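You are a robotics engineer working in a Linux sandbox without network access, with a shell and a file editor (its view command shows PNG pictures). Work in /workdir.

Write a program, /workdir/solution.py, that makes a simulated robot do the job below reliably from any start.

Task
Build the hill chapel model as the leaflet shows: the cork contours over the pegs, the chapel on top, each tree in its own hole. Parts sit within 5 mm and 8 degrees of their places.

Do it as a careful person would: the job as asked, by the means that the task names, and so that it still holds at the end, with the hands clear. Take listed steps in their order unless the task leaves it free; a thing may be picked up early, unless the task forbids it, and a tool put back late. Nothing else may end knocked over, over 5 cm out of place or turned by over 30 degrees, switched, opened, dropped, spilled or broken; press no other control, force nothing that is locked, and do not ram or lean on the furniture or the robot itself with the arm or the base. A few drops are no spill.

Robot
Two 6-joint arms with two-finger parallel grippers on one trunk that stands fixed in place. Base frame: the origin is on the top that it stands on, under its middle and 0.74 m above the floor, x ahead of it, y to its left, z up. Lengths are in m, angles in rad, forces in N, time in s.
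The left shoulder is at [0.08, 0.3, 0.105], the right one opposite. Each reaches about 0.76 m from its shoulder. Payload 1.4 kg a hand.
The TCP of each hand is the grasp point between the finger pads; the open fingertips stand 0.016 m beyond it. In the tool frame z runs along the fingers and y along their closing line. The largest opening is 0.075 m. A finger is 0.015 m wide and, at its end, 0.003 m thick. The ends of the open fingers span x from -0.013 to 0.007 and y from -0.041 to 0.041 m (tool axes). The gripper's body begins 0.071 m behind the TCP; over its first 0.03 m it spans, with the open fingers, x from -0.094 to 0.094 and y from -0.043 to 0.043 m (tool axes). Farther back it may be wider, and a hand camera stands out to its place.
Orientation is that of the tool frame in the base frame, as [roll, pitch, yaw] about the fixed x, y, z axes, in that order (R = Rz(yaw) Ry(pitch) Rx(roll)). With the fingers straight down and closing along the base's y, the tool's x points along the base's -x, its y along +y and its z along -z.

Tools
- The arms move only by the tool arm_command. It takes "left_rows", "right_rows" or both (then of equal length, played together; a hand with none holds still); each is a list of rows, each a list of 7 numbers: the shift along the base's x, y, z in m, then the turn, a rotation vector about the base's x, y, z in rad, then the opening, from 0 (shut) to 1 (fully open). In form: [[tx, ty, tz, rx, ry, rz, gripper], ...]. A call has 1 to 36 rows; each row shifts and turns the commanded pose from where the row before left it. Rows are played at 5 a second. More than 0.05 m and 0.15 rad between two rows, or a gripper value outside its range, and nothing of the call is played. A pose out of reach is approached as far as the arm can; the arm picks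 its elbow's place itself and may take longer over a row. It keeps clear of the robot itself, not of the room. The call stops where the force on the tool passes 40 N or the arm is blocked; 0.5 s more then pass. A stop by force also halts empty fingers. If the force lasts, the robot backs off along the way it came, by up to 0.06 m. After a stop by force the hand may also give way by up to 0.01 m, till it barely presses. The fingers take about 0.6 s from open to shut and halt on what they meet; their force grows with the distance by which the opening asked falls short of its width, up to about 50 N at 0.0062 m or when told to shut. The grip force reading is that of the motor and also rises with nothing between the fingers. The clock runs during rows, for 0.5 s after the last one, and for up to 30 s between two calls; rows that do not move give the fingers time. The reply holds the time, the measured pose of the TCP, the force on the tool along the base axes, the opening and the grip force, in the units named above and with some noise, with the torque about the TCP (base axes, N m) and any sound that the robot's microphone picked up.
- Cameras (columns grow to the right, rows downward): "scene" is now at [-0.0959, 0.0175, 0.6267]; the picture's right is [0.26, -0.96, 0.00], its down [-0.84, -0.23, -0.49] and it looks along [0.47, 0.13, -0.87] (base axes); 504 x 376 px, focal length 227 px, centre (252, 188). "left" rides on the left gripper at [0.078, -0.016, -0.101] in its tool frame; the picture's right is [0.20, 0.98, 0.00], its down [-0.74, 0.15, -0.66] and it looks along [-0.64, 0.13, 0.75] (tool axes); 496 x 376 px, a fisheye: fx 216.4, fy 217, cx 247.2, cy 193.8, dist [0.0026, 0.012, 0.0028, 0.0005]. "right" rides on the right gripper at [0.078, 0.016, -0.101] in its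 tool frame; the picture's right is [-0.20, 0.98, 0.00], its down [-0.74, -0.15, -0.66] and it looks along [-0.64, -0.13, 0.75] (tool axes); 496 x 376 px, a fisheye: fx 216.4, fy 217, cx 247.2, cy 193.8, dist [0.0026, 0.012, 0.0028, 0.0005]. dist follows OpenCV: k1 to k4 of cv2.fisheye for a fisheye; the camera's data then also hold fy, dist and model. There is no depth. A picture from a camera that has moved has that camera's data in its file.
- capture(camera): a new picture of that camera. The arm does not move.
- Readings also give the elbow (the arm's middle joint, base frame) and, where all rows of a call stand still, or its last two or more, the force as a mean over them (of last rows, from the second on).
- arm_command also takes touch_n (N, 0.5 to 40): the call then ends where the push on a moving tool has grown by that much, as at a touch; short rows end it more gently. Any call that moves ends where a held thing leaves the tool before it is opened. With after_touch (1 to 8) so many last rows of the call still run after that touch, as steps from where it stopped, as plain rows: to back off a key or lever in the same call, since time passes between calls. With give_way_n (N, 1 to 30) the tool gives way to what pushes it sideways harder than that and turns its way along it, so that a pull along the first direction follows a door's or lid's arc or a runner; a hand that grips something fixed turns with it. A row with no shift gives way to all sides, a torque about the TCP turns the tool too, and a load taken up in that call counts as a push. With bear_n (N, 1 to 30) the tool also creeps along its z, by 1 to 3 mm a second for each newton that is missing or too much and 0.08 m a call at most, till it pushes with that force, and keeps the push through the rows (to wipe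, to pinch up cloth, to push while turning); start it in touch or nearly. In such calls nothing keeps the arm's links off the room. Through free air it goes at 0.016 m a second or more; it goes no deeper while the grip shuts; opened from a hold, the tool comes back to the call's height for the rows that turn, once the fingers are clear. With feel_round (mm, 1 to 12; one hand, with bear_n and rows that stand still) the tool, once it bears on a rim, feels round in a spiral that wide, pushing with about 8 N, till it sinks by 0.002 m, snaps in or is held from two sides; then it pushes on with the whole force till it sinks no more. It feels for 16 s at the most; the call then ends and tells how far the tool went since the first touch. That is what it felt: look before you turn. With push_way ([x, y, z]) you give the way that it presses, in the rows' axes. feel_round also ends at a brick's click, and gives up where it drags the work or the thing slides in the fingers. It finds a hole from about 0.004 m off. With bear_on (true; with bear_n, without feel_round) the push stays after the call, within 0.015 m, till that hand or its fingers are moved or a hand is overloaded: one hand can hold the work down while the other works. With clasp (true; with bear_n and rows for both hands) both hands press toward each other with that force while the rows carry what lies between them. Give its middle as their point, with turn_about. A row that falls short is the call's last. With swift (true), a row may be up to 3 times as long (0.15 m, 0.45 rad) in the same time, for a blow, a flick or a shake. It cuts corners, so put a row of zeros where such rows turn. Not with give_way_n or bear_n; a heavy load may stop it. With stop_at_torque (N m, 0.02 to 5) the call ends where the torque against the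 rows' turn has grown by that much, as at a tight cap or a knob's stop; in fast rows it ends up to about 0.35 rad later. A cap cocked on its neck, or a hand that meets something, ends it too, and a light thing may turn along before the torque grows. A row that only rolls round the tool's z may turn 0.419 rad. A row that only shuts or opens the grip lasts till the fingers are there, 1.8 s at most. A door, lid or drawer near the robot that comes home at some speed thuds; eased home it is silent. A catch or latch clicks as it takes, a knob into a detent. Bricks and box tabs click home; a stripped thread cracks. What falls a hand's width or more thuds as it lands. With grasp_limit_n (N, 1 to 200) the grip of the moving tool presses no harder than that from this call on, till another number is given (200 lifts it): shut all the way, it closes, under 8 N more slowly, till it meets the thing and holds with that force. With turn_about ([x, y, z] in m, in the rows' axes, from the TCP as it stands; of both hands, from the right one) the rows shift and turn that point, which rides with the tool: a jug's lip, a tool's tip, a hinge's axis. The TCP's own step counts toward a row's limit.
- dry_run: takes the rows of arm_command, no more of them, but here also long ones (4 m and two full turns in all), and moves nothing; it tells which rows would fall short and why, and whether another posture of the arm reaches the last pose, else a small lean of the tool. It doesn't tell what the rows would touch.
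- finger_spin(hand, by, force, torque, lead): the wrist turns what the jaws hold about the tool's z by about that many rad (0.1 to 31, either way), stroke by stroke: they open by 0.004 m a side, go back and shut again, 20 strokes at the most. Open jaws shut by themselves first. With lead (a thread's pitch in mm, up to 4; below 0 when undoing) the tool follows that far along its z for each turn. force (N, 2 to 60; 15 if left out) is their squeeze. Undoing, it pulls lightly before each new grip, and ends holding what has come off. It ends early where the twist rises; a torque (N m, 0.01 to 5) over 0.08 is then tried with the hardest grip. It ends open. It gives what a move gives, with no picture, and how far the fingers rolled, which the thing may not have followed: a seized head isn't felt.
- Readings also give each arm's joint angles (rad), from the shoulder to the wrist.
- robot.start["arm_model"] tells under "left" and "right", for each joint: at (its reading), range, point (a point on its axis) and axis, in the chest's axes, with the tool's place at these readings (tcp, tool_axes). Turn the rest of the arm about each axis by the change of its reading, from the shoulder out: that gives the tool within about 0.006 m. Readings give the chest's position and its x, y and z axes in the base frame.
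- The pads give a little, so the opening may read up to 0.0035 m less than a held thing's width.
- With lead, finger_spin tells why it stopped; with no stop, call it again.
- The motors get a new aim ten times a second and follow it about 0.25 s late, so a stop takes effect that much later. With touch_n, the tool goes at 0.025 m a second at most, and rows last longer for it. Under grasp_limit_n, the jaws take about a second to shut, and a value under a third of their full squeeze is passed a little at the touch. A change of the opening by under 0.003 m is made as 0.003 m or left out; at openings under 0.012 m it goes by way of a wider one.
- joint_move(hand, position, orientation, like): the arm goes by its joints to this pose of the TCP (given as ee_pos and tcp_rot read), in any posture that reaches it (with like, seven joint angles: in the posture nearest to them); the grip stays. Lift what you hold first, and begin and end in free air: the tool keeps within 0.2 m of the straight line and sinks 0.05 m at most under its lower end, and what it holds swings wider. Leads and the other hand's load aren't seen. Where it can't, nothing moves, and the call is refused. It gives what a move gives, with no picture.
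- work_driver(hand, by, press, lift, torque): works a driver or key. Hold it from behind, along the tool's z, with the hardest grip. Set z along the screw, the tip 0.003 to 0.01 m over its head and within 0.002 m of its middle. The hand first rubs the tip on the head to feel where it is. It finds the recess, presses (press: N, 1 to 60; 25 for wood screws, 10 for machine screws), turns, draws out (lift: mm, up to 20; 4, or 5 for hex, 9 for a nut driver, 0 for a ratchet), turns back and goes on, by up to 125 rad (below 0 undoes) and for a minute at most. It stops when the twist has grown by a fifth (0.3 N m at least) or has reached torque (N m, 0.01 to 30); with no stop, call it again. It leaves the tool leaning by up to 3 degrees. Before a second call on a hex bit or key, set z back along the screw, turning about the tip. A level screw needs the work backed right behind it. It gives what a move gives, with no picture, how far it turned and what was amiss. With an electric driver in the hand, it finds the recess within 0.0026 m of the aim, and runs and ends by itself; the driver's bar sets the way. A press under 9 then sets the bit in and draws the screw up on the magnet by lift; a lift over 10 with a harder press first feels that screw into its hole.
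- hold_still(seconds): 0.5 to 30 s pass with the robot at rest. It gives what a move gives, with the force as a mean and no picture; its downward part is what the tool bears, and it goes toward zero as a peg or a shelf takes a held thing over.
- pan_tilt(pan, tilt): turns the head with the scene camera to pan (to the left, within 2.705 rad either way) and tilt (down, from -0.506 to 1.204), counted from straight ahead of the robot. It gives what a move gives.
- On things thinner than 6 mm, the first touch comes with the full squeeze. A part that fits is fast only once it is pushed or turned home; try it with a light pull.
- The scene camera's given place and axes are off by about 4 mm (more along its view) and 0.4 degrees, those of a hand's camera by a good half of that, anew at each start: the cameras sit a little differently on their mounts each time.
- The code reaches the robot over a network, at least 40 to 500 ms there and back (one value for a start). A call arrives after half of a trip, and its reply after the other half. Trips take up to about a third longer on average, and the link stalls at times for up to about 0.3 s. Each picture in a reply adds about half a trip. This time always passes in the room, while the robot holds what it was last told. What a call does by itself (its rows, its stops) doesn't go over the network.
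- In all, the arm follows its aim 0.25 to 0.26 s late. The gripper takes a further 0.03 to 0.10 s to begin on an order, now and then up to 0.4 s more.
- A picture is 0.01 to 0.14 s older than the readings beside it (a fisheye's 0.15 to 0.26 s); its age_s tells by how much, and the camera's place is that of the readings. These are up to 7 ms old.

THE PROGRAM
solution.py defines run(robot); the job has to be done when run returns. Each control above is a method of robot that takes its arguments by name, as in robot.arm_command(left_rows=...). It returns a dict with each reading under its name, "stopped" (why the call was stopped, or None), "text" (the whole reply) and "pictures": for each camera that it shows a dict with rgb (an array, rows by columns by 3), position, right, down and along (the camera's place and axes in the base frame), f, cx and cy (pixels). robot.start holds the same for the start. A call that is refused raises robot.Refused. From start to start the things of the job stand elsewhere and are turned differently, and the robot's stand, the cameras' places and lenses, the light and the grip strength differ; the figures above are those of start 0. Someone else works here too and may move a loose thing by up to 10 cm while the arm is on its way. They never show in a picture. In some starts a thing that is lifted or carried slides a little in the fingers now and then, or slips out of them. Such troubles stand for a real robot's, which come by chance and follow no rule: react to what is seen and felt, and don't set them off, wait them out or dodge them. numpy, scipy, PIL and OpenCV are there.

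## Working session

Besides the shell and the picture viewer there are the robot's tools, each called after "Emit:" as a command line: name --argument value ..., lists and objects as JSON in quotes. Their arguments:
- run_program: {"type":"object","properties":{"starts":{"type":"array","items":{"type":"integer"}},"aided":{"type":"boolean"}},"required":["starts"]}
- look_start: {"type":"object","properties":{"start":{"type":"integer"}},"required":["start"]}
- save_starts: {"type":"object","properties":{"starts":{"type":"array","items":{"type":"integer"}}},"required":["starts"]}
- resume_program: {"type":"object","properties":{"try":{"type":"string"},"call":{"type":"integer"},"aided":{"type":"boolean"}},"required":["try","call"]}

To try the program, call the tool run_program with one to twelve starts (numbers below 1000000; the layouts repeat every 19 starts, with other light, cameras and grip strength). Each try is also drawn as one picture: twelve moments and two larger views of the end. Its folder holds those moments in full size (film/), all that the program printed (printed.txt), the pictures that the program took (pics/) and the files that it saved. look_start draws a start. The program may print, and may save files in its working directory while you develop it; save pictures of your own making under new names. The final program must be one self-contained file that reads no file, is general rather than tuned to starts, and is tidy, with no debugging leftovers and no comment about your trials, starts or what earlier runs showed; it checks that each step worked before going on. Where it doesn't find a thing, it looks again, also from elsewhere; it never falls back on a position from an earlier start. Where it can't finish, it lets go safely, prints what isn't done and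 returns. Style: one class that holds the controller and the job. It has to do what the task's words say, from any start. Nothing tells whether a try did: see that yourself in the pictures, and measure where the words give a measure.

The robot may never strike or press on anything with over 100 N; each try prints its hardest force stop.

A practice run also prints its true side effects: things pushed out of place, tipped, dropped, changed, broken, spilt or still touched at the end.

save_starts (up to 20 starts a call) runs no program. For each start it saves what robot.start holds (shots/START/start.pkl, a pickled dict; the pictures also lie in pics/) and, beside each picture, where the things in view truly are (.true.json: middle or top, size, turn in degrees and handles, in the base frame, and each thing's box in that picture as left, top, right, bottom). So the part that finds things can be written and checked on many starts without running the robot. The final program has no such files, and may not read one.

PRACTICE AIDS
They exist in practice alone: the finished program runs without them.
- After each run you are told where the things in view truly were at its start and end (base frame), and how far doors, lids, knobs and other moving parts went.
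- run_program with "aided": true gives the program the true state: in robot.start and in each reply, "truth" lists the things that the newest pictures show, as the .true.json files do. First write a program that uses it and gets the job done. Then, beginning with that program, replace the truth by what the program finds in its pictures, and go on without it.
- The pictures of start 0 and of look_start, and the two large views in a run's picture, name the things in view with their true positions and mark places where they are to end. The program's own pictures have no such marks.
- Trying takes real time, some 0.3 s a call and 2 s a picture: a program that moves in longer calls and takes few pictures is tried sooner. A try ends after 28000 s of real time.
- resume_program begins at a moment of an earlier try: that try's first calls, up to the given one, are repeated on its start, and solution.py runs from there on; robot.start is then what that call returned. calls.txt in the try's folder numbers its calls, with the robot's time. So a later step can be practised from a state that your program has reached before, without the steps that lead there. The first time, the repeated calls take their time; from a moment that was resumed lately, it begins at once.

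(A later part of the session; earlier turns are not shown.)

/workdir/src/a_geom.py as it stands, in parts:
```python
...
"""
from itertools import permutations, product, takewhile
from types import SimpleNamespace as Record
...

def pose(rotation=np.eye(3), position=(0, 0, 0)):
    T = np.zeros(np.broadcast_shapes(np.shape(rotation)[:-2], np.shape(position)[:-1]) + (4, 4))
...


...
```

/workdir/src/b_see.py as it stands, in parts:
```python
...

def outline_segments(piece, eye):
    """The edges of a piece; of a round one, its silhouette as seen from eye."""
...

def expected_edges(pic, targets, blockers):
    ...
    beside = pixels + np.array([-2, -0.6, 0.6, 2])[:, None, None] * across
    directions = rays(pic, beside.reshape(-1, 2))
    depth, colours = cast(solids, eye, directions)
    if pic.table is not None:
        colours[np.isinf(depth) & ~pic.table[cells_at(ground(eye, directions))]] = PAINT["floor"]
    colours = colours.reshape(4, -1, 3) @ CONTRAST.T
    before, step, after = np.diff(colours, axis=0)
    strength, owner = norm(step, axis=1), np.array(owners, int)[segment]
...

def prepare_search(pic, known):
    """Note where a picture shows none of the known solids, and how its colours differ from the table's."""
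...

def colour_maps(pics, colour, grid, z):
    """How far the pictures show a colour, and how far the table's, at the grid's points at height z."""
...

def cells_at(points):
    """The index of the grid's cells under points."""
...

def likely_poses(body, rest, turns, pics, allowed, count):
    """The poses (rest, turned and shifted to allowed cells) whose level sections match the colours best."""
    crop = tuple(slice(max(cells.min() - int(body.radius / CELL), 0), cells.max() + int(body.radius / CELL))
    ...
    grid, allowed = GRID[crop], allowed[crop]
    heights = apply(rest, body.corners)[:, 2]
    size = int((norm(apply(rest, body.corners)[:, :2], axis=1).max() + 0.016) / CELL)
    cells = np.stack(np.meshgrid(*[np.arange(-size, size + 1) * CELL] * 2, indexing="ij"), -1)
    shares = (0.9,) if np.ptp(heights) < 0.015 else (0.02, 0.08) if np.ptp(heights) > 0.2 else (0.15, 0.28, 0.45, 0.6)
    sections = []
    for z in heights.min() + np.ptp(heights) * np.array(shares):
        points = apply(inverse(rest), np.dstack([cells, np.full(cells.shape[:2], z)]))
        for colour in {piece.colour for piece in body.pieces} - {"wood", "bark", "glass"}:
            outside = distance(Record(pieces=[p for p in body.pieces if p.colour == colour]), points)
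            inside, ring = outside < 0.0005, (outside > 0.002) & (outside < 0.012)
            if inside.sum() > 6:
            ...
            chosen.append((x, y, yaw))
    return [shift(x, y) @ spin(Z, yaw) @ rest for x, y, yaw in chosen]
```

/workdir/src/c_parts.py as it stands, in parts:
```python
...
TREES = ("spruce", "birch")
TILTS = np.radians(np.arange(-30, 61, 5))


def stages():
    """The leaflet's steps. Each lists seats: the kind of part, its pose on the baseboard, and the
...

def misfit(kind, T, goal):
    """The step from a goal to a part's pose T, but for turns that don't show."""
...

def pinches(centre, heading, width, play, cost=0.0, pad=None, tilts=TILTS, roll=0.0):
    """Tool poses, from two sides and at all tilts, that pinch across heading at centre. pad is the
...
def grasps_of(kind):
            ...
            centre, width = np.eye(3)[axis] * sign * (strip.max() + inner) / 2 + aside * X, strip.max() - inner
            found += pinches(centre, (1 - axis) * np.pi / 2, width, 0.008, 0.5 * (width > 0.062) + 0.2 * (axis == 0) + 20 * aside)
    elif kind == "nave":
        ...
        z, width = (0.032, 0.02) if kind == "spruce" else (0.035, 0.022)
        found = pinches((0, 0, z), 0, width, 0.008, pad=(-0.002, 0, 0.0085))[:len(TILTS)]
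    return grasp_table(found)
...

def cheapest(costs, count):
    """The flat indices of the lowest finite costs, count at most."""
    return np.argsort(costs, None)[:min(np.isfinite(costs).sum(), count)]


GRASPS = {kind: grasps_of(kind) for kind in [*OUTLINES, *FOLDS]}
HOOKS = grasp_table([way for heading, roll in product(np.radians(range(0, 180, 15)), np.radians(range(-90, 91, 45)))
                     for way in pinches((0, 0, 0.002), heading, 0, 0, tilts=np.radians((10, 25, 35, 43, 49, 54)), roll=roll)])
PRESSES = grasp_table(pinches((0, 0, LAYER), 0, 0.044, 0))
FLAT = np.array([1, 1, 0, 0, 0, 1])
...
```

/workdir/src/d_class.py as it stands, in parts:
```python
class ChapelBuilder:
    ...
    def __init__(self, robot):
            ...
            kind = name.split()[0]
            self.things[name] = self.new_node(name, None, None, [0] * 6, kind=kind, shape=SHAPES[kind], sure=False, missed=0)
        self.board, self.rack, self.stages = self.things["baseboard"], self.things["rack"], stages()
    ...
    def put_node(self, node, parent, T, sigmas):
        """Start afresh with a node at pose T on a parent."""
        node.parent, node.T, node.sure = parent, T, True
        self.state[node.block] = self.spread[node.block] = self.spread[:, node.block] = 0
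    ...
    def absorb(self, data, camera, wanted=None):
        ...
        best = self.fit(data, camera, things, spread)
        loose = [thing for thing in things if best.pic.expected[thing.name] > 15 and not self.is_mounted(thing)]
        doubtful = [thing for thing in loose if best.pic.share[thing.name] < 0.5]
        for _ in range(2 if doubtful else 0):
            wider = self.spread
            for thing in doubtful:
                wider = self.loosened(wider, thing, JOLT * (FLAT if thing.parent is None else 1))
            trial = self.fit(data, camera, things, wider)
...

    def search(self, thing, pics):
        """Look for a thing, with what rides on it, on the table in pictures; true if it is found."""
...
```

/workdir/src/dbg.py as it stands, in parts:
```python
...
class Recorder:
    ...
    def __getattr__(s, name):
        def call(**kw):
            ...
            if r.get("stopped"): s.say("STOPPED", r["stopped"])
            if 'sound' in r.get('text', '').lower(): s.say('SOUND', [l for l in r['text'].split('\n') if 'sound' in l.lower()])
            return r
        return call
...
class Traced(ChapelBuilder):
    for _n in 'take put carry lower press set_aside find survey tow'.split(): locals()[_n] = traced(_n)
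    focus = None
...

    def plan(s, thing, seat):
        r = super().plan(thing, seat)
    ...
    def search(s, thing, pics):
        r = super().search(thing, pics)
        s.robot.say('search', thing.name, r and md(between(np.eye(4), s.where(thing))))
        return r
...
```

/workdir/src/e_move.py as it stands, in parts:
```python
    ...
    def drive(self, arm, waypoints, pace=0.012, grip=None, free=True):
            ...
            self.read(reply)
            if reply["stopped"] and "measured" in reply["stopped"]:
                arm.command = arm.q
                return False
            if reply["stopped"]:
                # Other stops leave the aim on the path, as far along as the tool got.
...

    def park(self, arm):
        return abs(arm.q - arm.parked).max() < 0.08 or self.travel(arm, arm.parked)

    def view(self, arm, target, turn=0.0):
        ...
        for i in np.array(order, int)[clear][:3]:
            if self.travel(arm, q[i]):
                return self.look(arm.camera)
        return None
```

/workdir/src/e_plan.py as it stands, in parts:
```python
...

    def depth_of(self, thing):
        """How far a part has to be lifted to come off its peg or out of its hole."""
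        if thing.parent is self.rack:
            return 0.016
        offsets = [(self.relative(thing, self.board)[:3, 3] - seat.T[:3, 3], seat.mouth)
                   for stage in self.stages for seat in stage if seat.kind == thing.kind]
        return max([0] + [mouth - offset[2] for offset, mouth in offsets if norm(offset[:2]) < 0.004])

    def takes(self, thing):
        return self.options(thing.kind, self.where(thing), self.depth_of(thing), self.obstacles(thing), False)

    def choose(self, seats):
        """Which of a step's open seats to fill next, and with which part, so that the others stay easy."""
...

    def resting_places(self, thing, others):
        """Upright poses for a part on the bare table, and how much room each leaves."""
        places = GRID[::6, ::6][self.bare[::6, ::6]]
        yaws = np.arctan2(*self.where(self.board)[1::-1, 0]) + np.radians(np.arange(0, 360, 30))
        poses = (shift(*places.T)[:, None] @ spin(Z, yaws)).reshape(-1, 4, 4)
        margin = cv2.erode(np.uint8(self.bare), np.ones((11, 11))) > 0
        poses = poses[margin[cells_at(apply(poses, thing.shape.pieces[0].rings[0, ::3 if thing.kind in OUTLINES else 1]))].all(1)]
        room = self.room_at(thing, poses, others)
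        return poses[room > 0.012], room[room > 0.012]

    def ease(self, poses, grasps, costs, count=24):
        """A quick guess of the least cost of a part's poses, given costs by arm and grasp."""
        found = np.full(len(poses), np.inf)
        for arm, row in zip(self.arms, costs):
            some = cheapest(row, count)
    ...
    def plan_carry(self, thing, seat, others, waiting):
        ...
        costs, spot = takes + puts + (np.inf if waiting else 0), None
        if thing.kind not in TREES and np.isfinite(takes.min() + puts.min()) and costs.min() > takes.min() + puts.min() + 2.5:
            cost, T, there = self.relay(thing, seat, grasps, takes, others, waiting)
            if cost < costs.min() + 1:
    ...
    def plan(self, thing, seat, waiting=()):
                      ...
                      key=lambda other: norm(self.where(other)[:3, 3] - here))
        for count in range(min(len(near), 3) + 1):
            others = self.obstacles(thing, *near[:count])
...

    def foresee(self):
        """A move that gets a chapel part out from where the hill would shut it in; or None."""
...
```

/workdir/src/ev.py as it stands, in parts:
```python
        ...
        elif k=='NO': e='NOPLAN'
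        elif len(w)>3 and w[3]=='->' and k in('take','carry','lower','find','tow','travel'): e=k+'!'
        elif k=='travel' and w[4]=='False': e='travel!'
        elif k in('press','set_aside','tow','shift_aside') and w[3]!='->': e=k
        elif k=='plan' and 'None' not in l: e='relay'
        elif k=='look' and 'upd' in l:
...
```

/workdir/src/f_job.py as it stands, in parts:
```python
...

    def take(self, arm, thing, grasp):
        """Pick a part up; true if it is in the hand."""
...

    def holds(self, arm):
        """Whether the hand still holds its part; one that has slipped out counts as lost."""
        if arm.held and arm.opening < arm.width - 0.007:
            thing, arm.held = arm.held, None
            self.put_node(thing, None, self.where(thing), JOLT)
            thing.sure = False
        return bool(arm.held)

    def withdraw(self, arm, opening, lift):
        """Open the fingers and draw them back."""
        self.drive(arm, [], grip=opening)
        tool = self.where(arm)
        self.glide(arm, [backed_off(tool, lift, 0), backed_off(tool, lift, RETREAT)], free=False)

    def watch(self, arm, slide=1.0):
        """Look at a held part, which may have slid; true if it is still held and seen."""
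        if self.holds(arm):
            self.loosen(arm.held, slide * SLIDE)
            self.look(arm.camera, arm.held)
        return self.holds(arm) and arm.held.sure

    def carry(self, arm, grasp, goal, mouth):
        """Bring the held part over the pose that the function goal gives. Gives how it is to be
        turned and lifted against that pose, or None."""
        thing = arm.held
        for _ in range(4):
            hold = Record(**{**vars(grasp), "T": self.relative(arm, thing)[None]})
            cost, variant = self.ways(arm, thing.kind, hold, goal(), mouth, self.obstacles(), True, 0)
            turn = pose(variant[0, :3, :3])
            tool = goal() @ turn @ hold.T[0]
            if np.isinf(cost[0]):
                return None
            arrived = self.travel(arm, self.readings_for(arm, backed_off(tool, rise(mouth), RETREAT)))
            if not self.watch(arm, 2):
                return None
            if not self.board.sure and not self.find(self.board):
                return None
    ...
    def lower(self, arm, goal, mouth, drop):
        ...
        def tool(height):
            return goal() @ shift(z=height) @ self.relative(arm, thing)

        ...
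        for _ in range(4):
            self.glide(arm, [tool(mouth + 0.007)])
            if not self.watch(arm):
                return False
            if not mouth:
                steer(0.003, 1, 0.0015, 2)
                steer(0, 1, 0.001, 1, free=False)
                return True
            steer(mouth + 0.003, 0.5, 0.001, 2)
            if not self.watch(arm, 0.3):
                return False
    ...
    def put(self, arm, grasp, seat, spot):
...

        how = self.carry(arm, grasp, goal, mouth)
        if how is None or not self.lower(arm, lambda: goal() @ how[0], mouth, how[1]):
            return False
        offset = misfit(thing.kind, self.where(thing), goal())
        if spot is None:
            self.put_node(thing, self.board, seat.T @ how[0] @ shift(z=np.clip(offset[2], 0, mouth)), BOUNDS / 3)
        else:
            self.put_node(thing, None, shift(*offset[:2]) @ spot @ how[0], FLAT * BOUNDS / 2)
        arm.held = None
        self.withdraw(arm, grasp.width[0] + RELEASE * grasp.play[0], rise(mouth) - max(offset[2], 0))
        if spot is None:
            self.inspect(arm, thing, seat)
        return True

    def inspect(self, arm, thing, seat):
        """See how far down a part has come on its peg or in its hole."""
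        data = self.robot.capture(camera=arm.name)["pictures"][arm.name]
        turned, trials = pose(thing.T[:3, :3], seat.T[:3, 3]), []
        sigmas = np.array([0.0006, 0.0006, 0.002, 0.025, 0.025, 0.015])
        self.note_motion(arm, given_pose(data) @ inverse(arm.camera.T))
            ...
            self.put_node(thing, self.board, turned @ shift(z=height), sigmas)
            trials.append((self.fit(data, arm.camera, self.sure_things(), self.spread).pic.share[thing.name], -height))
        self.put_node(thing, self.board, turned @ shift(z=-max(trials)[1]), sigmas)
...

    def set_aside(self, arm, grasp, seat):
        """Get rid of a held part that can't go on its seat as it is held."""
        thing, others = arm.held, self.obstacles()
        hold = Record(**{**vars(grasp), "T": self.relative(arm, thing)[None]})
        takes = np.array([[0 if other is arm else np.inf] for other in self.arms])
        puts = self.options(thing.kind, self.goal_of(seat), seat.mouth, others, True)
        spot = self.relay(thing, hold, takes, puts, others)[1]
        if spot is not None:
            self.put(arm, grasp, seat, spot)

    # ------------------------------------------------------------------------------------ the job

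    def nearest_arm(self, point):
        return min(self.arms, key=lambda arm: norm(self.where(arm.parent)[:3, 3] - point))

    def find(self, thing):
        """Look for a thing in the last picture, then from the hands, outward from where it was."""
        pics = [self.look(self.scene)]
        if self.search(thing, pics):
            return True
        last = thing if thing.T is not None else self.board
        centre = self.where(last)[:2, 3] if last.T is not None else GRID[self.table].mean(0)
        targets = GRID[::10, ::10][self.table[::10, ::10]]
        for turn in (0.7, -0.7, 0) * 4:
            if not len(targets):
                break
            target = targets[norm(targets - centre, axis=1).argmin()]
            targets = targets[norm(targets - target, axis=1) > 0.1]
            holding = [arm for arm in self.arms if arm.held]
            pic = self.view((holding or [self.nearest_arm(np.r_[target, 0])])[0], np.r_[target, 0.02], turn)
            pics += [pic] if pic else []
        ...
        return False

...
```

```bash
cd /workdir/src; export OMP_NUM_THREADS=1; python3 - <<'E'
from ed import *
# ---- seeing
sub('b_see.py','''def outline_segments(piece, eye):''','''def predict(pic, solids, directions):
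    """Like cast, for a picture's rays, with the floor beyond the table's edge."""
    depth, colours = cast(solids, pic.T[:3, 3], directions)
    if pic.table is not None:
        colours[np.isinf(depth) & ~pic.table[cells_at(ground(pic.T[:3, 3], directions))]] = PAINT["floor"]
    return depth, colours


def outline_segments(piece, eye):''')
sub('b_see.py','''    directions = rays(pic, beside.reshape(-1, 2))
    depth, colours = cast(solids, eye, directions)
    if pic.table is not None:
        colours[np.isinf(depth) & ~pic.table[cells_at(ground(eye, directions))]] = PAINT["floor"]
    colours = colours.reshape(4, -1, 3) @ CONTRAST.T
''','''    colours = predict(pic, solids, rays(pic, beside.reshape(-1, 2)))[1].reshape(4, -1, 3) @ CONTRAST.T
''')
span('b_see.py','def prepare_search(pic, known):','def cells_at(points):','''def tones_of(rgb):
    red, green, blue = np.moveaxis(np.log(rgb + 2), -1, 0)
    return np.stack([red - green, blue - green, green], -1)


def prepare_search(pic, known):
    """Note the depths and colours that the known solids give, and how the picture's colours differ from the table's."""
    pixels = np.stack(np.meshgrid(*map(np.arange, pic.rgb.shape[1::-1])), -1)[::2, ::2]
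    directions, tones = rays(pic, pixels), tones_of(cv2.GaussianBlur(pic.rgb, (0, 0), 0.7))
    depth, colours = predict(pic, known, directions.reshape(-1, 3))
    depth, colours = depth.reshape(pixels.shape[:2]), colours.reshape(directions.shape)
    near = np.isinf(depth) & in_frame(pic, pixels) & (norm(ground(pic.T[:3, 3], directions) - (0.35, 0.1, 0), axis=-1) < 0.5)
    bare = tones[::2, ::2][near if near.sum() > 200 else in_frame(pic, pixels)]
    blueness = bare[:, 1] - bare[:, 0]
    pic.tones = tones[::2, ::2] - np.median(bare[blueness >= np.percentile(blueness, 60)], 0)
    pic.backdrop = tones_of(colours) - tones_of(PAINT["table"])
    pic.depth = cv2.erode(np.float32(np.minimum(depth, 9)), np.ones((3, 3)))


def colour_maps(pics, colour, points):
    """How far the pictures show a colour at a 2D array of points, and how far what lies behind them."""
    def odds(tones, mean):
        return np.exp(-0.5 * (((tones - mean) / (abs(mean) * (0.2, 0.2, 0) + (0.045, 0.045, 0.4))) ** 2).sum(-1))

    total, weights = 0, 1e-6
    for pic in pics:
        both = np.dstack([odds(pic.tones, np.subtract(COLOURS[colour], (0, 0, 0.15))), odds(pic.tones, pic.backdrop)])
        pixels, ranges = project(pic, points), norm(points - pic.T[:3, 3], axis=-1)
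        weight = (in_frame(pic, pixels) & (ranges < lookup(pic.depth, pixels / 2, cv2.INTER_NEAREST) + 0.003)) / ranges ** 2
        shares = lookup(both / (both.sum(2, keepdims=True) + 0.03), pixels / 2, cv2.INTER_LINEAR)
        total, weights = total + weight * np.moveaxis(shares, -1, 0), weights + weight
    return np.float32(total / weights)


def level(grid, z):
    return np.dstack([grid, np.broadcast_to(z, grid.shape[:2])])


def hull_of(cells):
    """The mask of the grid's cells inside the hull of a list of cells."""
    return cv2.fillConvexPoly(np.zeros(GRID.shape[:2], np.uint8), cv2.convexHull(np.int32(cells[:, ::-1])), 1) > 0


def grown(mask, margin):
    """A mask of the grid's cells widened by a margin, or narrowed by one below zero."""
    kernel = np.ones((2 * round(abs(margin) / CELL) + 1,) * 2)
    return (cv2.dilate if margin > 0 else cv2.erode)(np.uint8(mask), kernel) > 0


def table_cells(pics):
    """The cells of the grid that lie on the table, and those of them that are seen to be bare."""
    bare = grown(colour_maps(pics, "floor", level(GRID, 0))[1] > 0.6, -0.008)
    _, patches, sizes, _ = cv2.connectedComponentsWithStats(np.uint8(bare))
    bare &= sizes[patches, cv2.CC_STAT_AREA] > 0.03 * bare.sum()
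    return grown(hull_of(np.argwhere(bare)) if bare.any() else ~bare, 0.008), grown(bare, 0.008)


''')
sub('b_see.py','''points = apply(inverse(rest), np.dstack([cells, np.full(cells.shape[:2], z)]))
        for colour in {piece.colour for piece in body.pieces} - {"wood", "bark", "glass"}:
            outside = distance(Record(pieces=[p for p in body.pieces if p.colour == colour]), points)
''','''for colour, part in by_colour(body).items():
            outside = distance(part, level(cells, z))
''')
sub('b_see.py','''def likely_poses(body, rest, turns, pics, allowed, count):
    """The poses (rest, turned and shifted to allowed cells) whose level sections match the colours best."""''','''def by_colour(body):
    """A shape's pieces in groups of one colour, without the small ones."""
    return {colour: Record(pieces=[piece for piece in body.pieces if piece.colour == colour])
            for colour in sorted({piece.colour for piece in body.pieces} - {"wood", "bark", "glass"})}


def upright_poses(body, turns, pics, allowed, count):
    """The upright poses on allowed cells of the table whose level sections match the colours best."""''')
sub('b_see.py','''    heights = apply(rest, body.corners)[:, 2]
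    size = int((norm(apply(rest, body.corners)[:, :2], axis=1).max() + 0.016) / CELL)
''','''    height, size = body.corners[:, 2].max(), int((norm(body.corners[:, :2], axis=1).max() + 0.016) / CELL)
''')
sub('b_see.py','''    shares = (0.9,) if np.ptp(heights) < 0.015 else (0.02, 0.08) if np.ptp(heights) > 0.2 else (0.15, 0.28, 0.45, 0.6)
    sections = []
    for z in heights.min() + np.ptp(heights) * np.array(shares):''','''    shares = (0.9,) if height < 0.015 else (0.02, 0.08) if height > 0.2 else (0.15, 0.28, 0.45, 0.6)
    sections = []
    for z in height * np.array(shares):''')
sub('b_see.py','colour_maps(pics, colour, grid, z)','colour_maps(pics, colour, level(grid, z))')
sub('b_see.py','''    return [shift(x, y) @ spin(Z, yaw) @ rest for x, y, yaw in chosen]
''','''    return [shift(x, y) @ spin(Z, yaw) for x, y, yaw in chosen]


def relief_of(solids):
    """The height of the solids over each cell of the grid."""
    eye = np.array([0.4, 0.1, 20])
    directions = (level(GRID, 0.03) - eye).reshape(-1, 3)
    directions /= norm(directions, axis=1)[:, None]
    return np.maximum(eye[2] + directions[:, 2] * cast(solids, eye, directions)[0], 0).reshape(GRID.shape[:2])


def dropped(poses, middle, points, relief):
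    """The poses lowered onto a relief and tilted so that the middle comes to lie as low as points allow."""
    slopes = np.array(list(product(np.float32(np.linspace(-0.8, 0.8, 17)), repeat=2)))
    points, middles = apply(poses, points), apply(poses, middle[None])
    lifts, levers = np.float32(relief[cells_at(points)] - points[..., 2]), np.float32(points - middles)[..., :2]
    lifts = np.array([(lifts - levers @ slope).max(1) for slope in slopes])
    best = (lifts + 0.002 * norm(slopes, axis=1)[:, None]).argmin(0)
    tilts = Rotation.from_rotvec(np.c_[np.arctan(slopes[best, ::-1]) * (1, -1), 0 * best]).as_matrix()
    return pose(tilts, middles[:, 0] + lifts[best, np.arange(len(best)), None] * Z) @ pose(position=-middles[:, 0]) @ poses


def fallen_poses(body, rests, pics, relief, allowed, count):
    """The poses, resting on a relief over allowed cells, whose insides match the colours best."""
    random, parts = np.random.default_rng(0), by_colour(body)
    cloud = random.uniform(body.corners.min(0), body.corners.max(0), (500, 3))
    cloud = cloud[distance(body, cloud) < 0][:100]
    stain = sum(np.subtract(*colour_maps(pics, colour, level(GRID, relief + 0.008))).clip(0) for colour in parts)
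    stain = cv2.GaussianBlur(stain, (0, 0), 0.3 * body.radius / CELL) * allowed
    peaks = cheapest(np.where((stain > 0.3 * stain.max()) & (stain == cv2.dilate(stain, np.ones((15, 15)))), -stain, np.inf), 3)
    if not len(peaks):
        return []
    places = GRID.reshape(-1, 2)[random.choice(peaks, 6000)] + random.normal(0, 0.3 * body.radius, (6000, 2))
    turns, rests = random.uniform(0, 2 * np.pi, 6000), rests[random.integers(len(rests), size=6000)]
    for spread in (0.2, 0.12, 0.06):
        poses = dropped(shift(*places.T) @ spin(Z, turns) @ rests, body.middle, np.vstack([body.dots[::2], cloud]), relief)
        scores = sum(np.subtract(*colour_maps(pics, colour, apply(poses, cloud[distance(part, cloud) < 0]))).sum(1)
                     for colour, part in parts.items())
        marks, chosen = apply(poses, cloud[:8]), []
        for _ in range(count):
            chosen.append(scores.argmax())
            scores[norm(marks - marks[chosen[-1]], axis=2).mean(1) < 0.2 * body.radius] = -np.inf
        parents = np.repeat(chosen, 100)
        jitter = random.normal(0, spread, (len(parents), 3)) * (0.5 * body.radius, 0.5 * body.radius, 1)
        places, turns, rests = places[parents] + jitter[:, :2], turns[parents] + jitter[:, 2], rests[parents]
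    return list(poses[chosen])
''')
sub('c_parts.py','''def cheapest(costs, count):
    """The flat indices of the lowest finite costs, count at most."""
    return np.argsort(costs, None)[:min(np.isfinite(costs).sum(), count)]


''','')
sub('a_geom.py','''def pose(rotation=np.eye(3)''','''def cheapest(costs, count):
    """The flat indices of the lowest finite costs, count at most."""
    return np.argsort(costs, None)[:min(np.isfinite(costs).sum(), count)]


def pose(rotation=np.eye(3)''')
sub('a_geom.py','import permutations, product','import combinations, permutations, product')
# ---- parts
sub('c_parts.py','''TILTS = np.radians(np.arange(-30, 61, 5))
''','''TILTS = np.radians(np.arange(-30, 61, 5))
ALL_TILTS = np.r_[TILTS, np.radians((-90, -75, -60, -50, 65, 70, 80, 90, 105))]
TOPPLED = {"nave": [(X, 90), (X, 133), (Y, 90)], "tower": [(X, 90)], "spire": [(X, 109)], "spruce": [(X, 100)], "birch": [(X, 90)]}
''')
sub('c_parts.py','''def misfit(kind, T, goal):''','''def rests_of(kind):
    """The ways a part can rest with its middle over the origin, the upright one first."""
    turns = np.array([np.eye(4)] + [spin(axis, np.radians(angle)) for axis, angle in TOPPLED.get(kind, [])])
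    middles = apply(turns, SHAPES[kind].middle[None])[:, 0]
    return shift(*-middles[:, :2].T, -apply(turns, SHAPES[kind].corners)[..., 2].min(1)) @ turns


def misfit(kind, T, goal):''')
sub('c_parts.py','tilts=TILTS, roll=0.0','tilts=ALL_TILTS, roll=0.0')
sub('c_parts.py','''found += pinches(centre, (1 - axis) * np.pi / 2, width, 0.008, 0.5 * (width > 0.062) + 0.2 * (axis == 0) + 20 * aside)''',
'''cost = 0.5 * (width > 0.062) + 0.2 * (axis == 0) + 20 * aside
            found += pinches(centre, (1 - axis) * np.pi / 2, width, 0.008, cost, tilts=TILTS)''')
sub('c_parts.py','[:len(TILTS)]','[:len(ALL_TILTS)]')
sub('c_parts.py','pinches((0, 0, LAYER), 0, 0.044, 0)','pinches((0, 0, LAYER), 0, 0.044, 0, tilts=TILTS)')
# ---- class
sub('d_class.py','sure=False, missed=0)','sure=False, missed=0, sought=0)')
sub('d_class.py','''        """Start afresh with a node at pose T on a parent."""
        node.parent, node.T, node.sure = parent, T, True''','''        """Start afresh with a node at pose T on a parent; it is fixed along the axes without doubt."""
        node.parent, node.T, node.sure, node.freedom = parent, T, True, np.greater(sigmas, 0)''')
sub('d_class.py','JOLT * (FLAT if thing.parent is None else 1))','JOLT * thing.freedom)')
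sub('d_class.py','''        loose = [thing for thing in things if best.pic.expected[thing.name] > 15 and not self.is_mounted(thing)]
''','''        loose = [thing for thing in things if best.pic.expected[thing.name] > 15
                 and (thing.parent is not self.board or (thing is wanted and thing.kind not in OUTLINES))]
''')
span('d_class.py','    def search(self, thing, pics):',None,'''    def guesses(self, thing, body, pics, others):
        """Where a lost thing may be: each guess has a parent, a pose, its doubt and a bonus for being likely."""
        sigmas = np.array([0.003 + 0.07 * body.radius] * 3 + [0.12] * 3)
        if thing.parent in self.arms:
            pads = self.where(thing.parent) @ shift(z=0.008)
            return [(thing.parent, pads @ shift(x, 0, z) @ spin(Y, turn) @ inverse(pads) @ self.where(thing), JOLT, 0)
                    for x, z, turn in product((-0.008, 0, 0.008), (-0.004, 0.006), (-0.5, -0.25, 0, 0.25, 0.5))]
        turns = np.arange(0, 2 * np.pi / FOLDS.get(thing.kind, 1) - 0.01, np.pi / 18)
        allowed = grown(self.table, min(body.radius, 0.08))
        found = [(None, T, sigmas * FLAT, 0) for T in upright_poses(body, turns, pics, allowed, 8)]
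        if thing.T is None:
            return found
        last = self.where(thing)
        found.append((thing.parent, last, JOLT * thing.freedom, 0.1))
        if thing.kind in GRASPS:
            near = allowed & (norm(GRID - last[:2, 3], axis=2) < 0.3)
            found += [(None, T, sigmas, -0.1) for T in fallen_poses(body, rests_of(thing.kind), pics, relief_of(others), near, 12)]
        return [(parent, T, doubt, bonus - 0.1 * (norm(T[:2, 3] - last[:2, 3]) > 0.15)) for parent, T, doubt, bonus in found]

    def search(self, thing, pics):
        """Look for a thing, with what rides on it, in pictures; true if it is found."""
        riders = [moved(piece, rider.T) for rider in self.things.values() if rider.parent is thing and rider.sure
                  for piece in rider.shape.pieces]
        body = shape(*thing.shape.pieces, *riders, slack=0.0005) if riders else thing.shape
        others = self.solids(self.sure_things())
        pics = [Record(**{**vars(pic), "blockers": pic.blockers + others}) for pic in pics]
        for pic in pics:
            prepare_search(pic, pic.blockers)
        fits = [(0.45, None)]
        for parent, T, sigmas, bonus in self.guesses(thing, body, pics, others):
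            T, found, expected = fit_alone(body, T, sigmas, pics)
            if parent or min([gap(body, T[None], other.shape, other.T, 0) for other in others], default=0) > -0.0045:
                fits.append((found / (expected + 8) + bonus, (parent, T, sigmas)))
        best = max(fits, key=lambda fit: fit[0])[1]
        if best:
            parent, T, sigmas = best
            if self.board.T is not None and parent is None:
                T = max(T @ likenesses(thing.kind), key=lambda turned: turned[:3, 0] @ self.where(self.board)[:3, 0])
            self.put_node(thing, parent, inverse(self.where(parent)) @ T, 0.6 * sigmas)
        return thing.sure
''')
# ---- moving
sub('e_move.py','''            if reply["stopped"] and "measured" in reply["stopped"]:
                arm.command = arm.q
                return False
''','''            if "measured" in (reply["stopped"] or ""):
                arm.command = arm.q
                return False
            if "out of reach" in reply["text"]:
                arm.command = arm.q + commands[-1] - before
                return False
''')
sub('e_move.py','''            if self.travel(arm, q[i]):
''','''            if self.travel(arm, q[i], None if arm.held else FULL_OPENING):
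''')
# ---- planning
span('e_plan.py','    def depth_of(self, thing):','    def takes(self, thing):','''    def depth_of(self, thing):
        """How far a part has to be lifted to be clear of pegs and out of holes."""
        if thing.parent is self.rack:
            return 0.016
        heights = apply(self.where(thing), thing.shape.corners)[:, 2]
        if thing.kind in OUTLINES:
            return max(PEG_TOP - heights.min(), 0) if heights.max() > 1.6 * LAYER else 0
        offsets = [(self.relative(thing, self.board)[:3, 3] - seat.T[:3, 3], seat.mouth)
                   for stage in self.stages for seat in stage if seat.kind == thing.kind]
        return max([0] + [mouth - offset[2] for offset, mouth in offsets if norm(offset[:2]) < 0.004])

''')
span('e_plan.py','    def resting_places(self, thing, others):','    def ease(','''    def resting_places(self, thing, others):
        """Poses for a part on the bare table, and how much room each leaves. A toppled part may stay lying."""
        rests = rests_of(thing.kind)
        rests = rests[thing.kind in TREES:1 if self.is_upright(thing) and thing.kind not in TREES else None]
        turns = spin(Z, np.arctan2(*self.where(self.board)[1::-1, 0]) + np.radians(np.arange(0, 360, 30)))
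        poses = (shift(*GRID[::6, ::6][self.bare[::6, ::6]].T)[:, None, None] @ turns[:, None] @ rests).reshape(-1, 4, 4)
        poses = poses[grown(self.bare, -0.02)[cells_at(apply(poses, thing.shape.corners[::3]))].all(1)]
        room = self.room_at(thing, poses, others)
        return poses[room > 0.012], room[room > 0.012]

    def is_upright(self, thing):
        return thing.parent is self.rack or self.where(thing)[2, 2] > 0.8

''')
sub('e_plan.py','''        if thing.kind not in TREES and np.isfinite(takes.min() + puts.min()) and costs.min() > takes.min() + puts.min() + 2.5:
''','''        if costs.min() > takes.min() + puts.min() + (2.5 if thing.kind not in TREES else 30):
''')
span('e_plan.py','''        for count in range(min(len(near), 3) + 1):''','    def foresee(self):','''        for hindering in (some for count in range(4) for some in combinations(near[:3], count)):
            others = self.obstacles(thing, *hindering)
            move = self.plan_carry(thing, seat, others, waiting)
            if move is None or move.hardship > 4:
                move = self.plan_tow(thing, seat, others) or move
            if move and hindering:
                move = self.plan(hindering[0], self.seat_of(hindering[0]), [*waiting, thing]) if len(waiting) < 2 else None
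            if move:
                return move
        return None

''')
E
grep -n "ease(" e_plan.py
```

```text
121:    def ease(self, poses, grasps, costs, count=24):
136:        guesses = self.ease(poses, grasps, takes) + self.ease(poses, GRASPS[thing.kind], puts) + 0.02 / room
198:        guesses, best = extras + self.ease(poses, grasps, puts, len(grasps.T)), (np.inf, None)
```

```bash
cd /workdir/src; export OMP_NUM_THREADS=1; python3 - <<'E'
from ed import *
sub('c_parts.py','''TOPPLED = {"nave": [(X, 90), (X, 133), (Y, 90)], "tower": [(X, 90)], "spire": [(X, 109)], "spruce": [(X, 100)], "birch": [(X, 90)]}
''','''TOPPLED = {"nave": [(X, 90), (X, 133), (Y, 90)], "tower": [(X, 90)], "spire": [(X, 109)],
           "spruce": [(Y, 100), (Y, -100)], "birch": [(Y, 90), (Y, -90)]}
''')
sub('e_plan.py','def ease(self, poses, grasps, costs, count=24):','def ease(self, poses, grasps, costs, count):')
sub('e_plan.py','''        guesses = self.ease(poses, grasps, takes) + self.ease(poses, GRASPS[thing.kind], puts) + 0.02 / room
''','''        count = 24 if self.is_upright(thing) else 120
        guesses = self.ease(poses, grasps, takes, count) + self.ease(poses, GRASPS[thing.kind], puts, count) + 0.02 / room
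''')
span('f_job.py','    def take(self, arm, thing, grasp):','    def holds(self, arm):','''    def reach_in(self, arm, thing, hold, lift):
        """Lower the fingers to the pose hold in a part's frame; true if they get there."""
        pads, weights = 0.01 * Z, np.array([1, 1, 1, 0.05, 0.05, 0.03])
        before = self.where(thing) @ hold
        if not self.glide(arm, [backed_off(before, lift, 0)]):
            return False
        self.look(arm.camera, thing)
        tool = self.where(thing) @ hold
        return (thing in self.sure_things() and (abs(between(before, tool)) < 2 * BOUNDS).all()
                and self.settle(arm, backed_off(tool, lift, 0), pads, weights * (1, 1, 0.4, 1, 1, 1), 0.002, 2) < 0.004
                and self.glide(arm, [tool]) and self.settle(arm, tool, pads, weights, 0.0015, 2) < 0.004)

    def pinch(self, arm, thing, hold, width):
        """Shut the fingers on a part; true if they stop at its width."""
        if not (self.drive(arm, [], grip=0) and -0.006 < arm.opening - width < 0.004):
            self.loosen(thing, JOLT * thing.freedom)
            return False
        # The pads centre the part and turn it square to themselves.
        drift = between(np.eye(4), self.relative(thing, arm) @ hold) * (1, 0, 1, 0.5, 1, 0.5)
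        self.put_node(thing, arm, nudged(np.eye(4), drift) @ inverse(hold), 1.5 * SLIDE)
        arm.held, arm.width = thing, arm.opening
        return True

    def drag(self, arm, thing, tow):
        """Pull a contour along by the fingertips in its window, then leave it to be looked for."""
        T, start = self.where(thing), self.where(arm)
        end, down = T @ tow.tool, shift(z=-0.006)
        self.glide(arm, [down @ start, down @ end], 0.008, free=False)
        back = (start - end)[:3, 3]
        self.glide(arm, [pose(position=0.005 * back / norm(back)) @ self.where(arm)], free=False)
        self.put_node(thing, None, T @ tow.end, JOLT * FLAT)
        thing.sure = False

    def perform(self, move):
        """Make a planned move; the arm ends clear of the part, with an empty hand."""
        arm, thing, grasp = move.arm, move.thing, move.grasp
        hold, lift = self.approach(arm, thing, grasp), rise(self.depth_of(thing))
        if hold is None:
            return
        posture, there = self.readings_for(arm, self.where(thing) @ hold), self.reach_in(arm, thing, hold, lift)
        if there and move.tow:
            self.drag(arm, thing, move.tow)
            self.withdraw(arm, lift + 0.006)
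        elif there and self.pinch(arm, thing, hold, grasp.width[0]):
            self.withdraw(arm, lift)
            if self.holds(arm) and not self.put(arm, grasp, move.seat, move.spot) and self.holds(arm):
                self.set_aside(arm, grasp, move.seat)
        else:
            arm.fumbles.append(posture)
            self.withdraw(arm, lift, grasp.width[0] + 2 * grasp.play[0])
            self.look(arm.camera, thing)

''')
span('f_job.py','    def holds(self, arm):','    def carry(','''    def holds(self, arm):
        """Whether the hand still holds its part; one that has slipped out counts as lost."""
        if arm.held and arm.opening < arm.width - 0.007:
            self.lose(arm)
        return bool(arm.held)

    def lose(self, arm):
        thing, arm.held = arm.held, None
        self.put_node(thing, None, self.where(thing), JOLT)
        thing.sure = False

    def withdraw(self, arm, lift, opening=None):
        """Lift the hand and draw it back; with an opening, the fingers go there first."""
        if opening is not None:
            self.drive(arm, [], grip=opening)
        tool = self.where(arm)
        self.glide(arm, [backed_off(tool, lift, 0), backed_off(tool, lift, RETREAT)], free=False)

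    def watch(self, arm, slide=1.0):
        """Look at a held part, which may have slid; true if it is still held and seen."""
        if not self.holds(arm):
            return False
        thing = arm.held
        self.loosen(thing, slide * SLIDE)
        pic = self.look(arm.camera, thing)
        if not thing.sure and self.search(thing, [pic]):
            self.look(arm.camera, thing)
        seen, thing.sure = thing.sure, True
        return seen

''')
sub('f_job.py','''            if not self.watch(arm, 2):
                return None
''','''            if not (self.watch(arm, 2) or (arm.held and not mouth)):
                return None
''')
sub('f_job.py','return goal() @ shift(z=height) @ self.relative(arm, thing)','return shift(z=height) @ goal() @ self.relative(arm, thing)')
sub('f_job.py','''            self.glide(arm, [tool(mouth + 0.007)])
            if not self.watch(arm):
                return False
            if not mouth:
                steer(0.003, 1, 0.0015, 2)
                steer(0, 1, 0.001, 1, free=False)
                return True
''','''            self.glide(arm, [tool(mouth + 0.007)])
            seen = self.watch(arm)
            if arm.held and not mouth:
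                steer(0.003, 1, 0.0015, 2)
                steer(0, 1, 0.001, 1, free=False)
                return self.holds(arm)
            if not seen:
                return False
''')
span('f_job.py','''        how = self.carry(arm, grasp, goal, mouth)''','    def inspect(','''        how = self.carry(arm, grasp, goal, mouth)
        if how is None:
            return False
        if not self.lower(arm, lambda: goal() @ how[0], mouth, how[1]):
            arm.fumbles.append(arm.q)
            self.withdraw(arm, max(rise(mouth) - misfit(thing.kind, self.where(thing), goal())[2], 0))
            return False
        offset = misfit(thing.kind, self.where(thing), goal())
        if spot is None:
            self.put_node(thing, self.board, seat.T @ how[0] @ shift(z=np.clip(offset[2], 0, mouth)), BOUNDS / 3)
        else:
            self.put_node(thing, None, shift(*offset[:2]) @ spot @ how[0], BOUNDS / 2 * (FLAT if spot[2, 2] > 0.9 else 1))
        arm.held = None
        self.withdraw(arm, rise(mouth) - max(offset[2], 0), grasp.width[0] + RELEASE * grasp.play[0])
        if spot is None:
            self.inspect(arm, thing, seat)
        return True

''')
sub('f_job.py','''trials.append((self.fit(data, arm.camera, self.sure_things(), self.spread).pic.share[thing.name], -height))''',
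'''share = self.fit(data, arm.camera, self.sure_things(), self.spread).pic.share[thing.name]
            trials.append((share if height else max(share, 0.3), -height))''')
span('f_job.py','    def set_aside(self, arm, grasp, seat):',None,'''    def set_aside(self, arm, grasp, seat):
        """Get rid of a held part that can't go on its seat as it is held."""
        thing = arm.held
        hold = Record(**{**vars(grasp), "T": self.relative(arm, thing)[None]})
        takes = np.array([[0 if other is arm else np.inf] for other in self.arms])
        spot = self.relay(thing, seat, hold, takes, self.obstacles())[1]
        if spot is None or not self.put(arm, grasp, seat, spot):
            self.let_go(arm)

    def let_go(self, arm):
        """Lower what a hand holds till it or the hand is about to touch something, and leave it there."""
        if self.holds(arm):
            tools = shift(z=-np.arange(0, 0.4, 0.003)) @ self.where(arm)
            gaps = self.clearance(arm, self.readings_for(arm, tools), arm.opening, self.obstacles(), self.load_of(arm))
            self.glide(arm, [tools[np.argmax(gaps < 0.002)]], free=False)
            self.lose(arm)
            self.withdraw(arm, 0.02, arm.width + 0.012)

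    # ------------------------------------------------------------------------------------ the job

    def nearest_arm(self, point):
        return min(self.arms, key=lambda arm: norm(self.where(arm.parent)[:3, 3] - point))

    def middle_of(self, thing):
        return apply(self.where(thing), thing.shape.middle[None])[0]

    def find(self, thing):
        """Look for a thing from where the cameras are, then from the hands, outward from where it was."""
        thing.sought += 1
        pics = [self.look(self.scene)] + [self.look(arm.camera) for arm in self.arms if not self.is_parked(arm)]
        if self.search(thing, pics) or thing.kind == "leaflet":
            return thing.sure
        last = thing if thing.T is not None else self.board
        centre = self.middle_of(last)[:2] if last.T is not None else GRID[self.table].mean(0)
        targets = GRID[::10, ::10][self.table[::10, ::10]]
        for number in range(14):
            if not len(targets):
                break
            target = targets[norm(targets - centre, axis=1).argmin()]
            targets = targets[norm(targets - target, axis=1) > 0.1 * (number > 0) - 0.01]
            holding = [arm for arm in self.arms if arm.held]
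            pic = self.view((holding or [self.nearest_arm(np.r_[target, 0])])[0], np.r_[target, 0.02], (0.7, -0.7, 0)[number % 3])
            pics += [pic] if pic else []
            if pic and self.search(thing, pics[-3:]):
                return True
        return False

    def locate(self, *needed):
        """Look for whatever has left its place; true if the needed things are all found."""
        for thing in self.things.values():
            if not thing.sure and (thing in needed or thing.sought < 3):
                self.find(thing)
        return all(thing in self.sure_things() for thing in needed)

    def survey(self):
        """Find the table and the large things from the head, then the small ones from a hand."""
        def scene(data):
            pic = picture(data)
            pic.blockers = self.robot_solids()
            prepare_search(pic, pic.blockers)
            return pic

        pics = [scene(self.robot.start["pictures"]["scene"])]
        for arm in self.arms:
            self.drive(arm, [arm.parked], 0.04)
        data = self.robot.capture(camera="scene")["pictures"]["scene"]
        pics.append(scene(data))
        self.table, self.bare = table_cells(pics)
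        for name, x in RACK_ROW.items():
            self.put_node(self.things[name], self.rack, shift(x, 0, 0.004), [0.0005, 0.0005, 0.0005, 0.02, 0.02, 0])
        for name in ("baseboard", "leaflet", *OUTLINES, "rack"):
            self.search(self.things[name], pics)
        pics = [self.absorb(data, self.scene)]
        for thing, turn in ((self.board, 0), (self.rack, 0.7), (self.rack, -0.7)):
            if thing.sure or self.find(thing):
                pics.append(self.view(self.nearest_arm(self.where(self.board)[:3, 3]), self.middle_of(thing), turn))
        for thing in self.things.values():
            if thing.sure or self.search(thing, [pic for pic in pics if pic]) or self.find(thing):
                footprint = grown(hull_of(np.c_[cells_at(apply(self.where(thing), thing.shape.corners))]), 0.012)
                self.table = hull_of(np.argwhere(self.table | footprint & (thing.kind != "leaflet")))
                self.bare |= footprint & (thing.kind in GRASPS)

    def sits(self, thing, seat):
        """Whether a part is seen on its seat; if so, it counts as part of the model from now on."""
        T = self.relative(thing, self.board)
        if (abs(misfit(thing.kind, T, seat.T)) < BOUNDS * np.repeat([1, 1 + (thing.kind in TREES)], 3)).all():
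            square = max(seat.T @ likenesses(thing.kind), key=lambda turned: turned[:3, 0] @ T[:3, 0])
            self.put_node(thing, self.board, *((T, BOUNDS / 4) if thing.kind in TREES else (square, SNUG)))
            seat.part = thing
        return seat.part is thing

    def mount(self, thing, seat):
        """Get a part onto its seat; true once it is seen to sit there."""
        for arm in self.arms:
            arm.fumbles = []
        for attempt in range(16):
            if not self.locate(self.board, thing, thing.parent or thing):
                return False
            if self.sits(thing, seat):
                return True
            offset = misfit(thing.kind, self.where(thing), self.goal_of(seat))
            if thing.kind in OUTLINES and (abs(offset * FLAT) < 2 * BOUNDS).all() and offset[2] < seat.mouth and attempt % 3:
                self.press(thing, seat)
            elif move := self.foresee() or self.plan(thing, seat):
                self.perform(move)
            else:
                self.view(self.nearest_arm(self.middle_of(thing)), self.middle_of(thing), (0, 0.7, -0.7)[attempt % 3])
        return False

    def open_seats(self):
        """The empty seats of the first step that has any."""
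        return next(filter(None, ([seat for seat in stage if not seat.part] for stage in self.stages)), [])

    def review(self):
        """Look the finished model over; the seat of a part that isn't seen there is open again."""
        middle = self.middle_of(self.board)
        pics = [pic for turn in (0.8, -0.8) if (pic := self.view(self.nearest_arm(middle), middle, turn))]
        for seat in [seat for stage in self.stages for seat in stage if seat.kind not in OUTLINES]:
            found, expected = [sum(counts.get(seat.part.name, 0) for counts in both) for both in
                               ([pic.found for pic in pics], [pic.expected for pic in pics])]
            if found < 0.3 * expected - 4:
                seat.part.sure, seat.part = False, None

    def build(self):
        """Do the whole job, and tell what is left if it can't be finished."""
        try:
            self.survey()
            for _ in range(3):
                while self.open_seats() and self.mount(*self.choose(self.open_seats())):
                    pass
                if self.open_seats():
                    break
                self.review()
                if not self.open_seats():
                    break
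        except self.robot.Refused as refusal:
            print("A call was refused:", refusal)
        for arm in self.arms:
            self.let_go(arm)
            self.park(arm)
        missing = [seat.name for stage in self.stages for seat in stage if not seat.part]
        print("Not done: " + ", ".join(missing) if missing else "The model is built.")
''')
sub('e_move.py','''    def park(self, arm):
        return abs(arm.q - arm.parked).max() < 0.08 or self.travel(arm, arm.parked)
''','''    def is_parked(self, arm):
        return abs(arm.q - arm.parked).max() < 0.08

    def park(self, arm):
        return self.is_parked(arm) or self.travel(arm, arm.parked)
''')
# debug class
sub('dbg.py',"'take put carry lower press set_aside find survey tow'","'approach reach_in pinch drag put carry press set_aside let_go find survey review'")
span('dbg.py','    def plan(s, thing, seat):','    def search(','''    def plan(s, thing, seat, waiting=()):
        t0 = time.process_time(); r = super().plan(thing, seat, waiting)
        if not r: s.robot.say('NO PLAN', thing.name, '%.0fs' % (time.process_time() - t0)); s.dump()
        return r

    def perform(s, r):
        T = r.grasp.T[0]
        if r.tow: s.robot.say('plan', r.thing.name, r.arm.name, 'TOW', md(between(s.where(r.thing), s.where(r.thing) @ r.tow.end)))
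        else: s.robot.say('plan', r.thing.name, r.arm.name, 'at', T[:3, 3] * 1e3, 'z', T[:3, 2], 'hard %.1f' % r.hardship, 'spot', None if r.spot is None else r.spot[:2, 3] * 1e3)
        focus, s.focus = s.focus, (r.thing, s.focus[1])
        super().perform(r)
        s.focus = focus

    def find(s, thing):
        s.dump()
        return traced('find')(s, thing)

''')
sub('dbg.py',"set_aside let_go find survey","set_aside let_go survey")
sub('dbg.py','''        r = super().search(thing, pics)
        s.robot.say('search', thing.name, r and md(between(np.eye(4), s.where(thing))))''','''        t0 = time.process_time(); r = super().search(thing, pics)
        s.robot.say('search', thing.name, r and md(between(np.eye(4), s.where(thing))), r and getattr(thing.parent, 'name', ''), r and thing.freedom * 1, '%.0fs' % (time.process_time() - t0))''')
sub('dbg.py',"""            if 'sound' in r.get('text', '').lower(): s.say('SOUND', [l for l in r['text'].split('\\n') if 'sound' in l.lower()])""",
"""            for l in r.get('text', '').split('\\n'):
                if 'heard' in l or 'out of reach' in l: s.say('SOUND', l)""")
sub('ev.py',"k in('take','carry','lower','find','tow','travel')","k in('approach','reach_in','pinch','carry','lower','find','travel')")
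sub('ev.py',"k in('press','set_aside','tow','shift_aside')","k in('press','set_aside','drag','let_go','find')")
sub('ev.py',"k=='plan' and 'None' not in l: e='relay'","k=='plan' and 'None' not in l and 'TOW' not in l: e='relay '+w[3]")
E
cat t_scene.py; cat t5.py t6.py | head -50; (time python3 t_fake.py 0) 2>&1 | tail -5; tail -5 /tmp/f0/log.txt
```

```text
from tools import *
ims=[]
for i in map(int,sys.argv[1:]):
    S=start_of(i);b=ChapelBuilder(Record(start=S));U=true_poses(truth_of(i));pic=picture(S['pictures']['scene']);pic.blockers=b.robot_solids()
    print(i,end=' ')
    for n,t in b.things.items():
        if n in RACK_ROW: continue
        t0=time.time();ok=b.search(t,[pic])
        print('  ',n,ok,err(n,b.where(t),U[n]).round(0) if ok and n in U else '',[(int(f),int(e),int(norm(err(n,T,U[n]))) if n in U else -1) for T,f,e in b.fits],round(time.time()-t0,1))
    ims.append(wire(pic,b.solids(b.sure_things()),2,wire(pic,b.robot_solids(),col=(255,0,255))))
mont(ims,2,1,'/workdir/v/c03.png')
from tools import *
run='010_start0';L=load_log(run);print(sorted(os.path.basename(f) for f in glob.glob(f'/workdir/runs/{run}/state*')))
b=restore(run,126);t,seat=b.focus
for x in b.things.values(): x.missed=0
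replay(b,L,126,133);a=b.arms[1];a.held=None;T=b.where(t);T=shift(*T[:2,3])@spin(Z,np.radians(-18));T[:3,3]=(.305,-.033,0);b.put_node(t,None,T,FLAT*.001)
np.set_printoptions(precision=1)
print(b.takes(t)[0].reshape(2,-1));print(b.options(t.kind,b.goal_of(seat),seat.mouth,b.obstacles(t),True)[0].reshape(2,-1));print(b.depth_of(t),b.plan(t,seat))
from tools import *
import tools
src=source().replace("edges = dict(pixel=pixels,","edges = dict(point=points, pixel=pixels,")
exec(compile(src,'x','exec'),vars(tools));from tools import *
run='013_start0';L=load_log(run);out={'spruce':[],'birch':[]};ims=[]
print([(n,[t['tilt'] for t in L[n][2]['truth'] if 'spruce' in t['name']]) for n in (311,313,315,326,336)])
def hook(n,pic,r):
    things=b.sure_things()
    for k,t in enumerate(things):
        if t.kind in TREES and t.parent is b.rack:
            m=(pic.edges.owner==k)&np.isfinite(pic.errors);T=b.where(t)
            if m.sum()<20: continue
            P=pic.edges.point[m];l=apply(inverse(T),P);ax=apply(T,np.c_[0*l[:,:2],np.clip(l[:,2],.03,.044)*(l[:,2]>.0215)+l[:,2]*(l[:,2]<=.0215)])
            sg=np.sign(((pic.edges.pixel[m]-project(pic,ax))*pic.edges.across[m]).sum(1));rg=norm(P-pic.T[:3,3],axis=1)
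            out[t.kind]+=list(np.c_[l[:,2]*1e3,sg*pic.errors[m]*rg/217*1e3,sg*pic.errors[m],rg])
for a,z in ((144,148),(292,298),(336,340),(369,373),(413,417),(461,465)):
    b=restore(run,a);replay(b,L,a,z,hook)
for k,v in out.items():
    v=np.array(v);print(k)
    for lo in range(0,66,3):
        m=(v[:,0]>=lo)&(v[:,0]<lo+3)
        if m.sum()>3: print(lo,m.sum(),np.percentile(v[m,1],[25,50,75]).round(2),np.median(v[m,2]).round(2))
b=restore(run,292)
def h2(n,pic,r): ims.append(cv2.resize(gam(pic.rgb)[130:330,200:320],None,fx=5,fy=5,interpolation=cv2.INTER_CUBIC));ims.append(draw(pic,5)[650:1650,1000:1600])
replay(b,L,292,294);replay(b,L,294,296,h2)
ims.append(cv2.resize(gam(L[313][2]['pictures']['left']['rgb'])[130:330,200:320],None,fx=5,fy=5,interpolation=cv2.INTER_CUBIC))
mont(ims,3,1,'/workdir/v/c13.png')
wall 115 sim 412 cpu 115 calls 294

real	1m56.833s
user	1m52.648s
sys	0m3.938s
293   408 let_go left
293   408 let_go -> None
294   412 travel left True [ -0.5 -17.2  64.2  85.9   0.    0. ] err [ 2.6  0.2  5.   1.3 -2.2  0.6]
294   412 let_go right
294   412 let_go -> None
```

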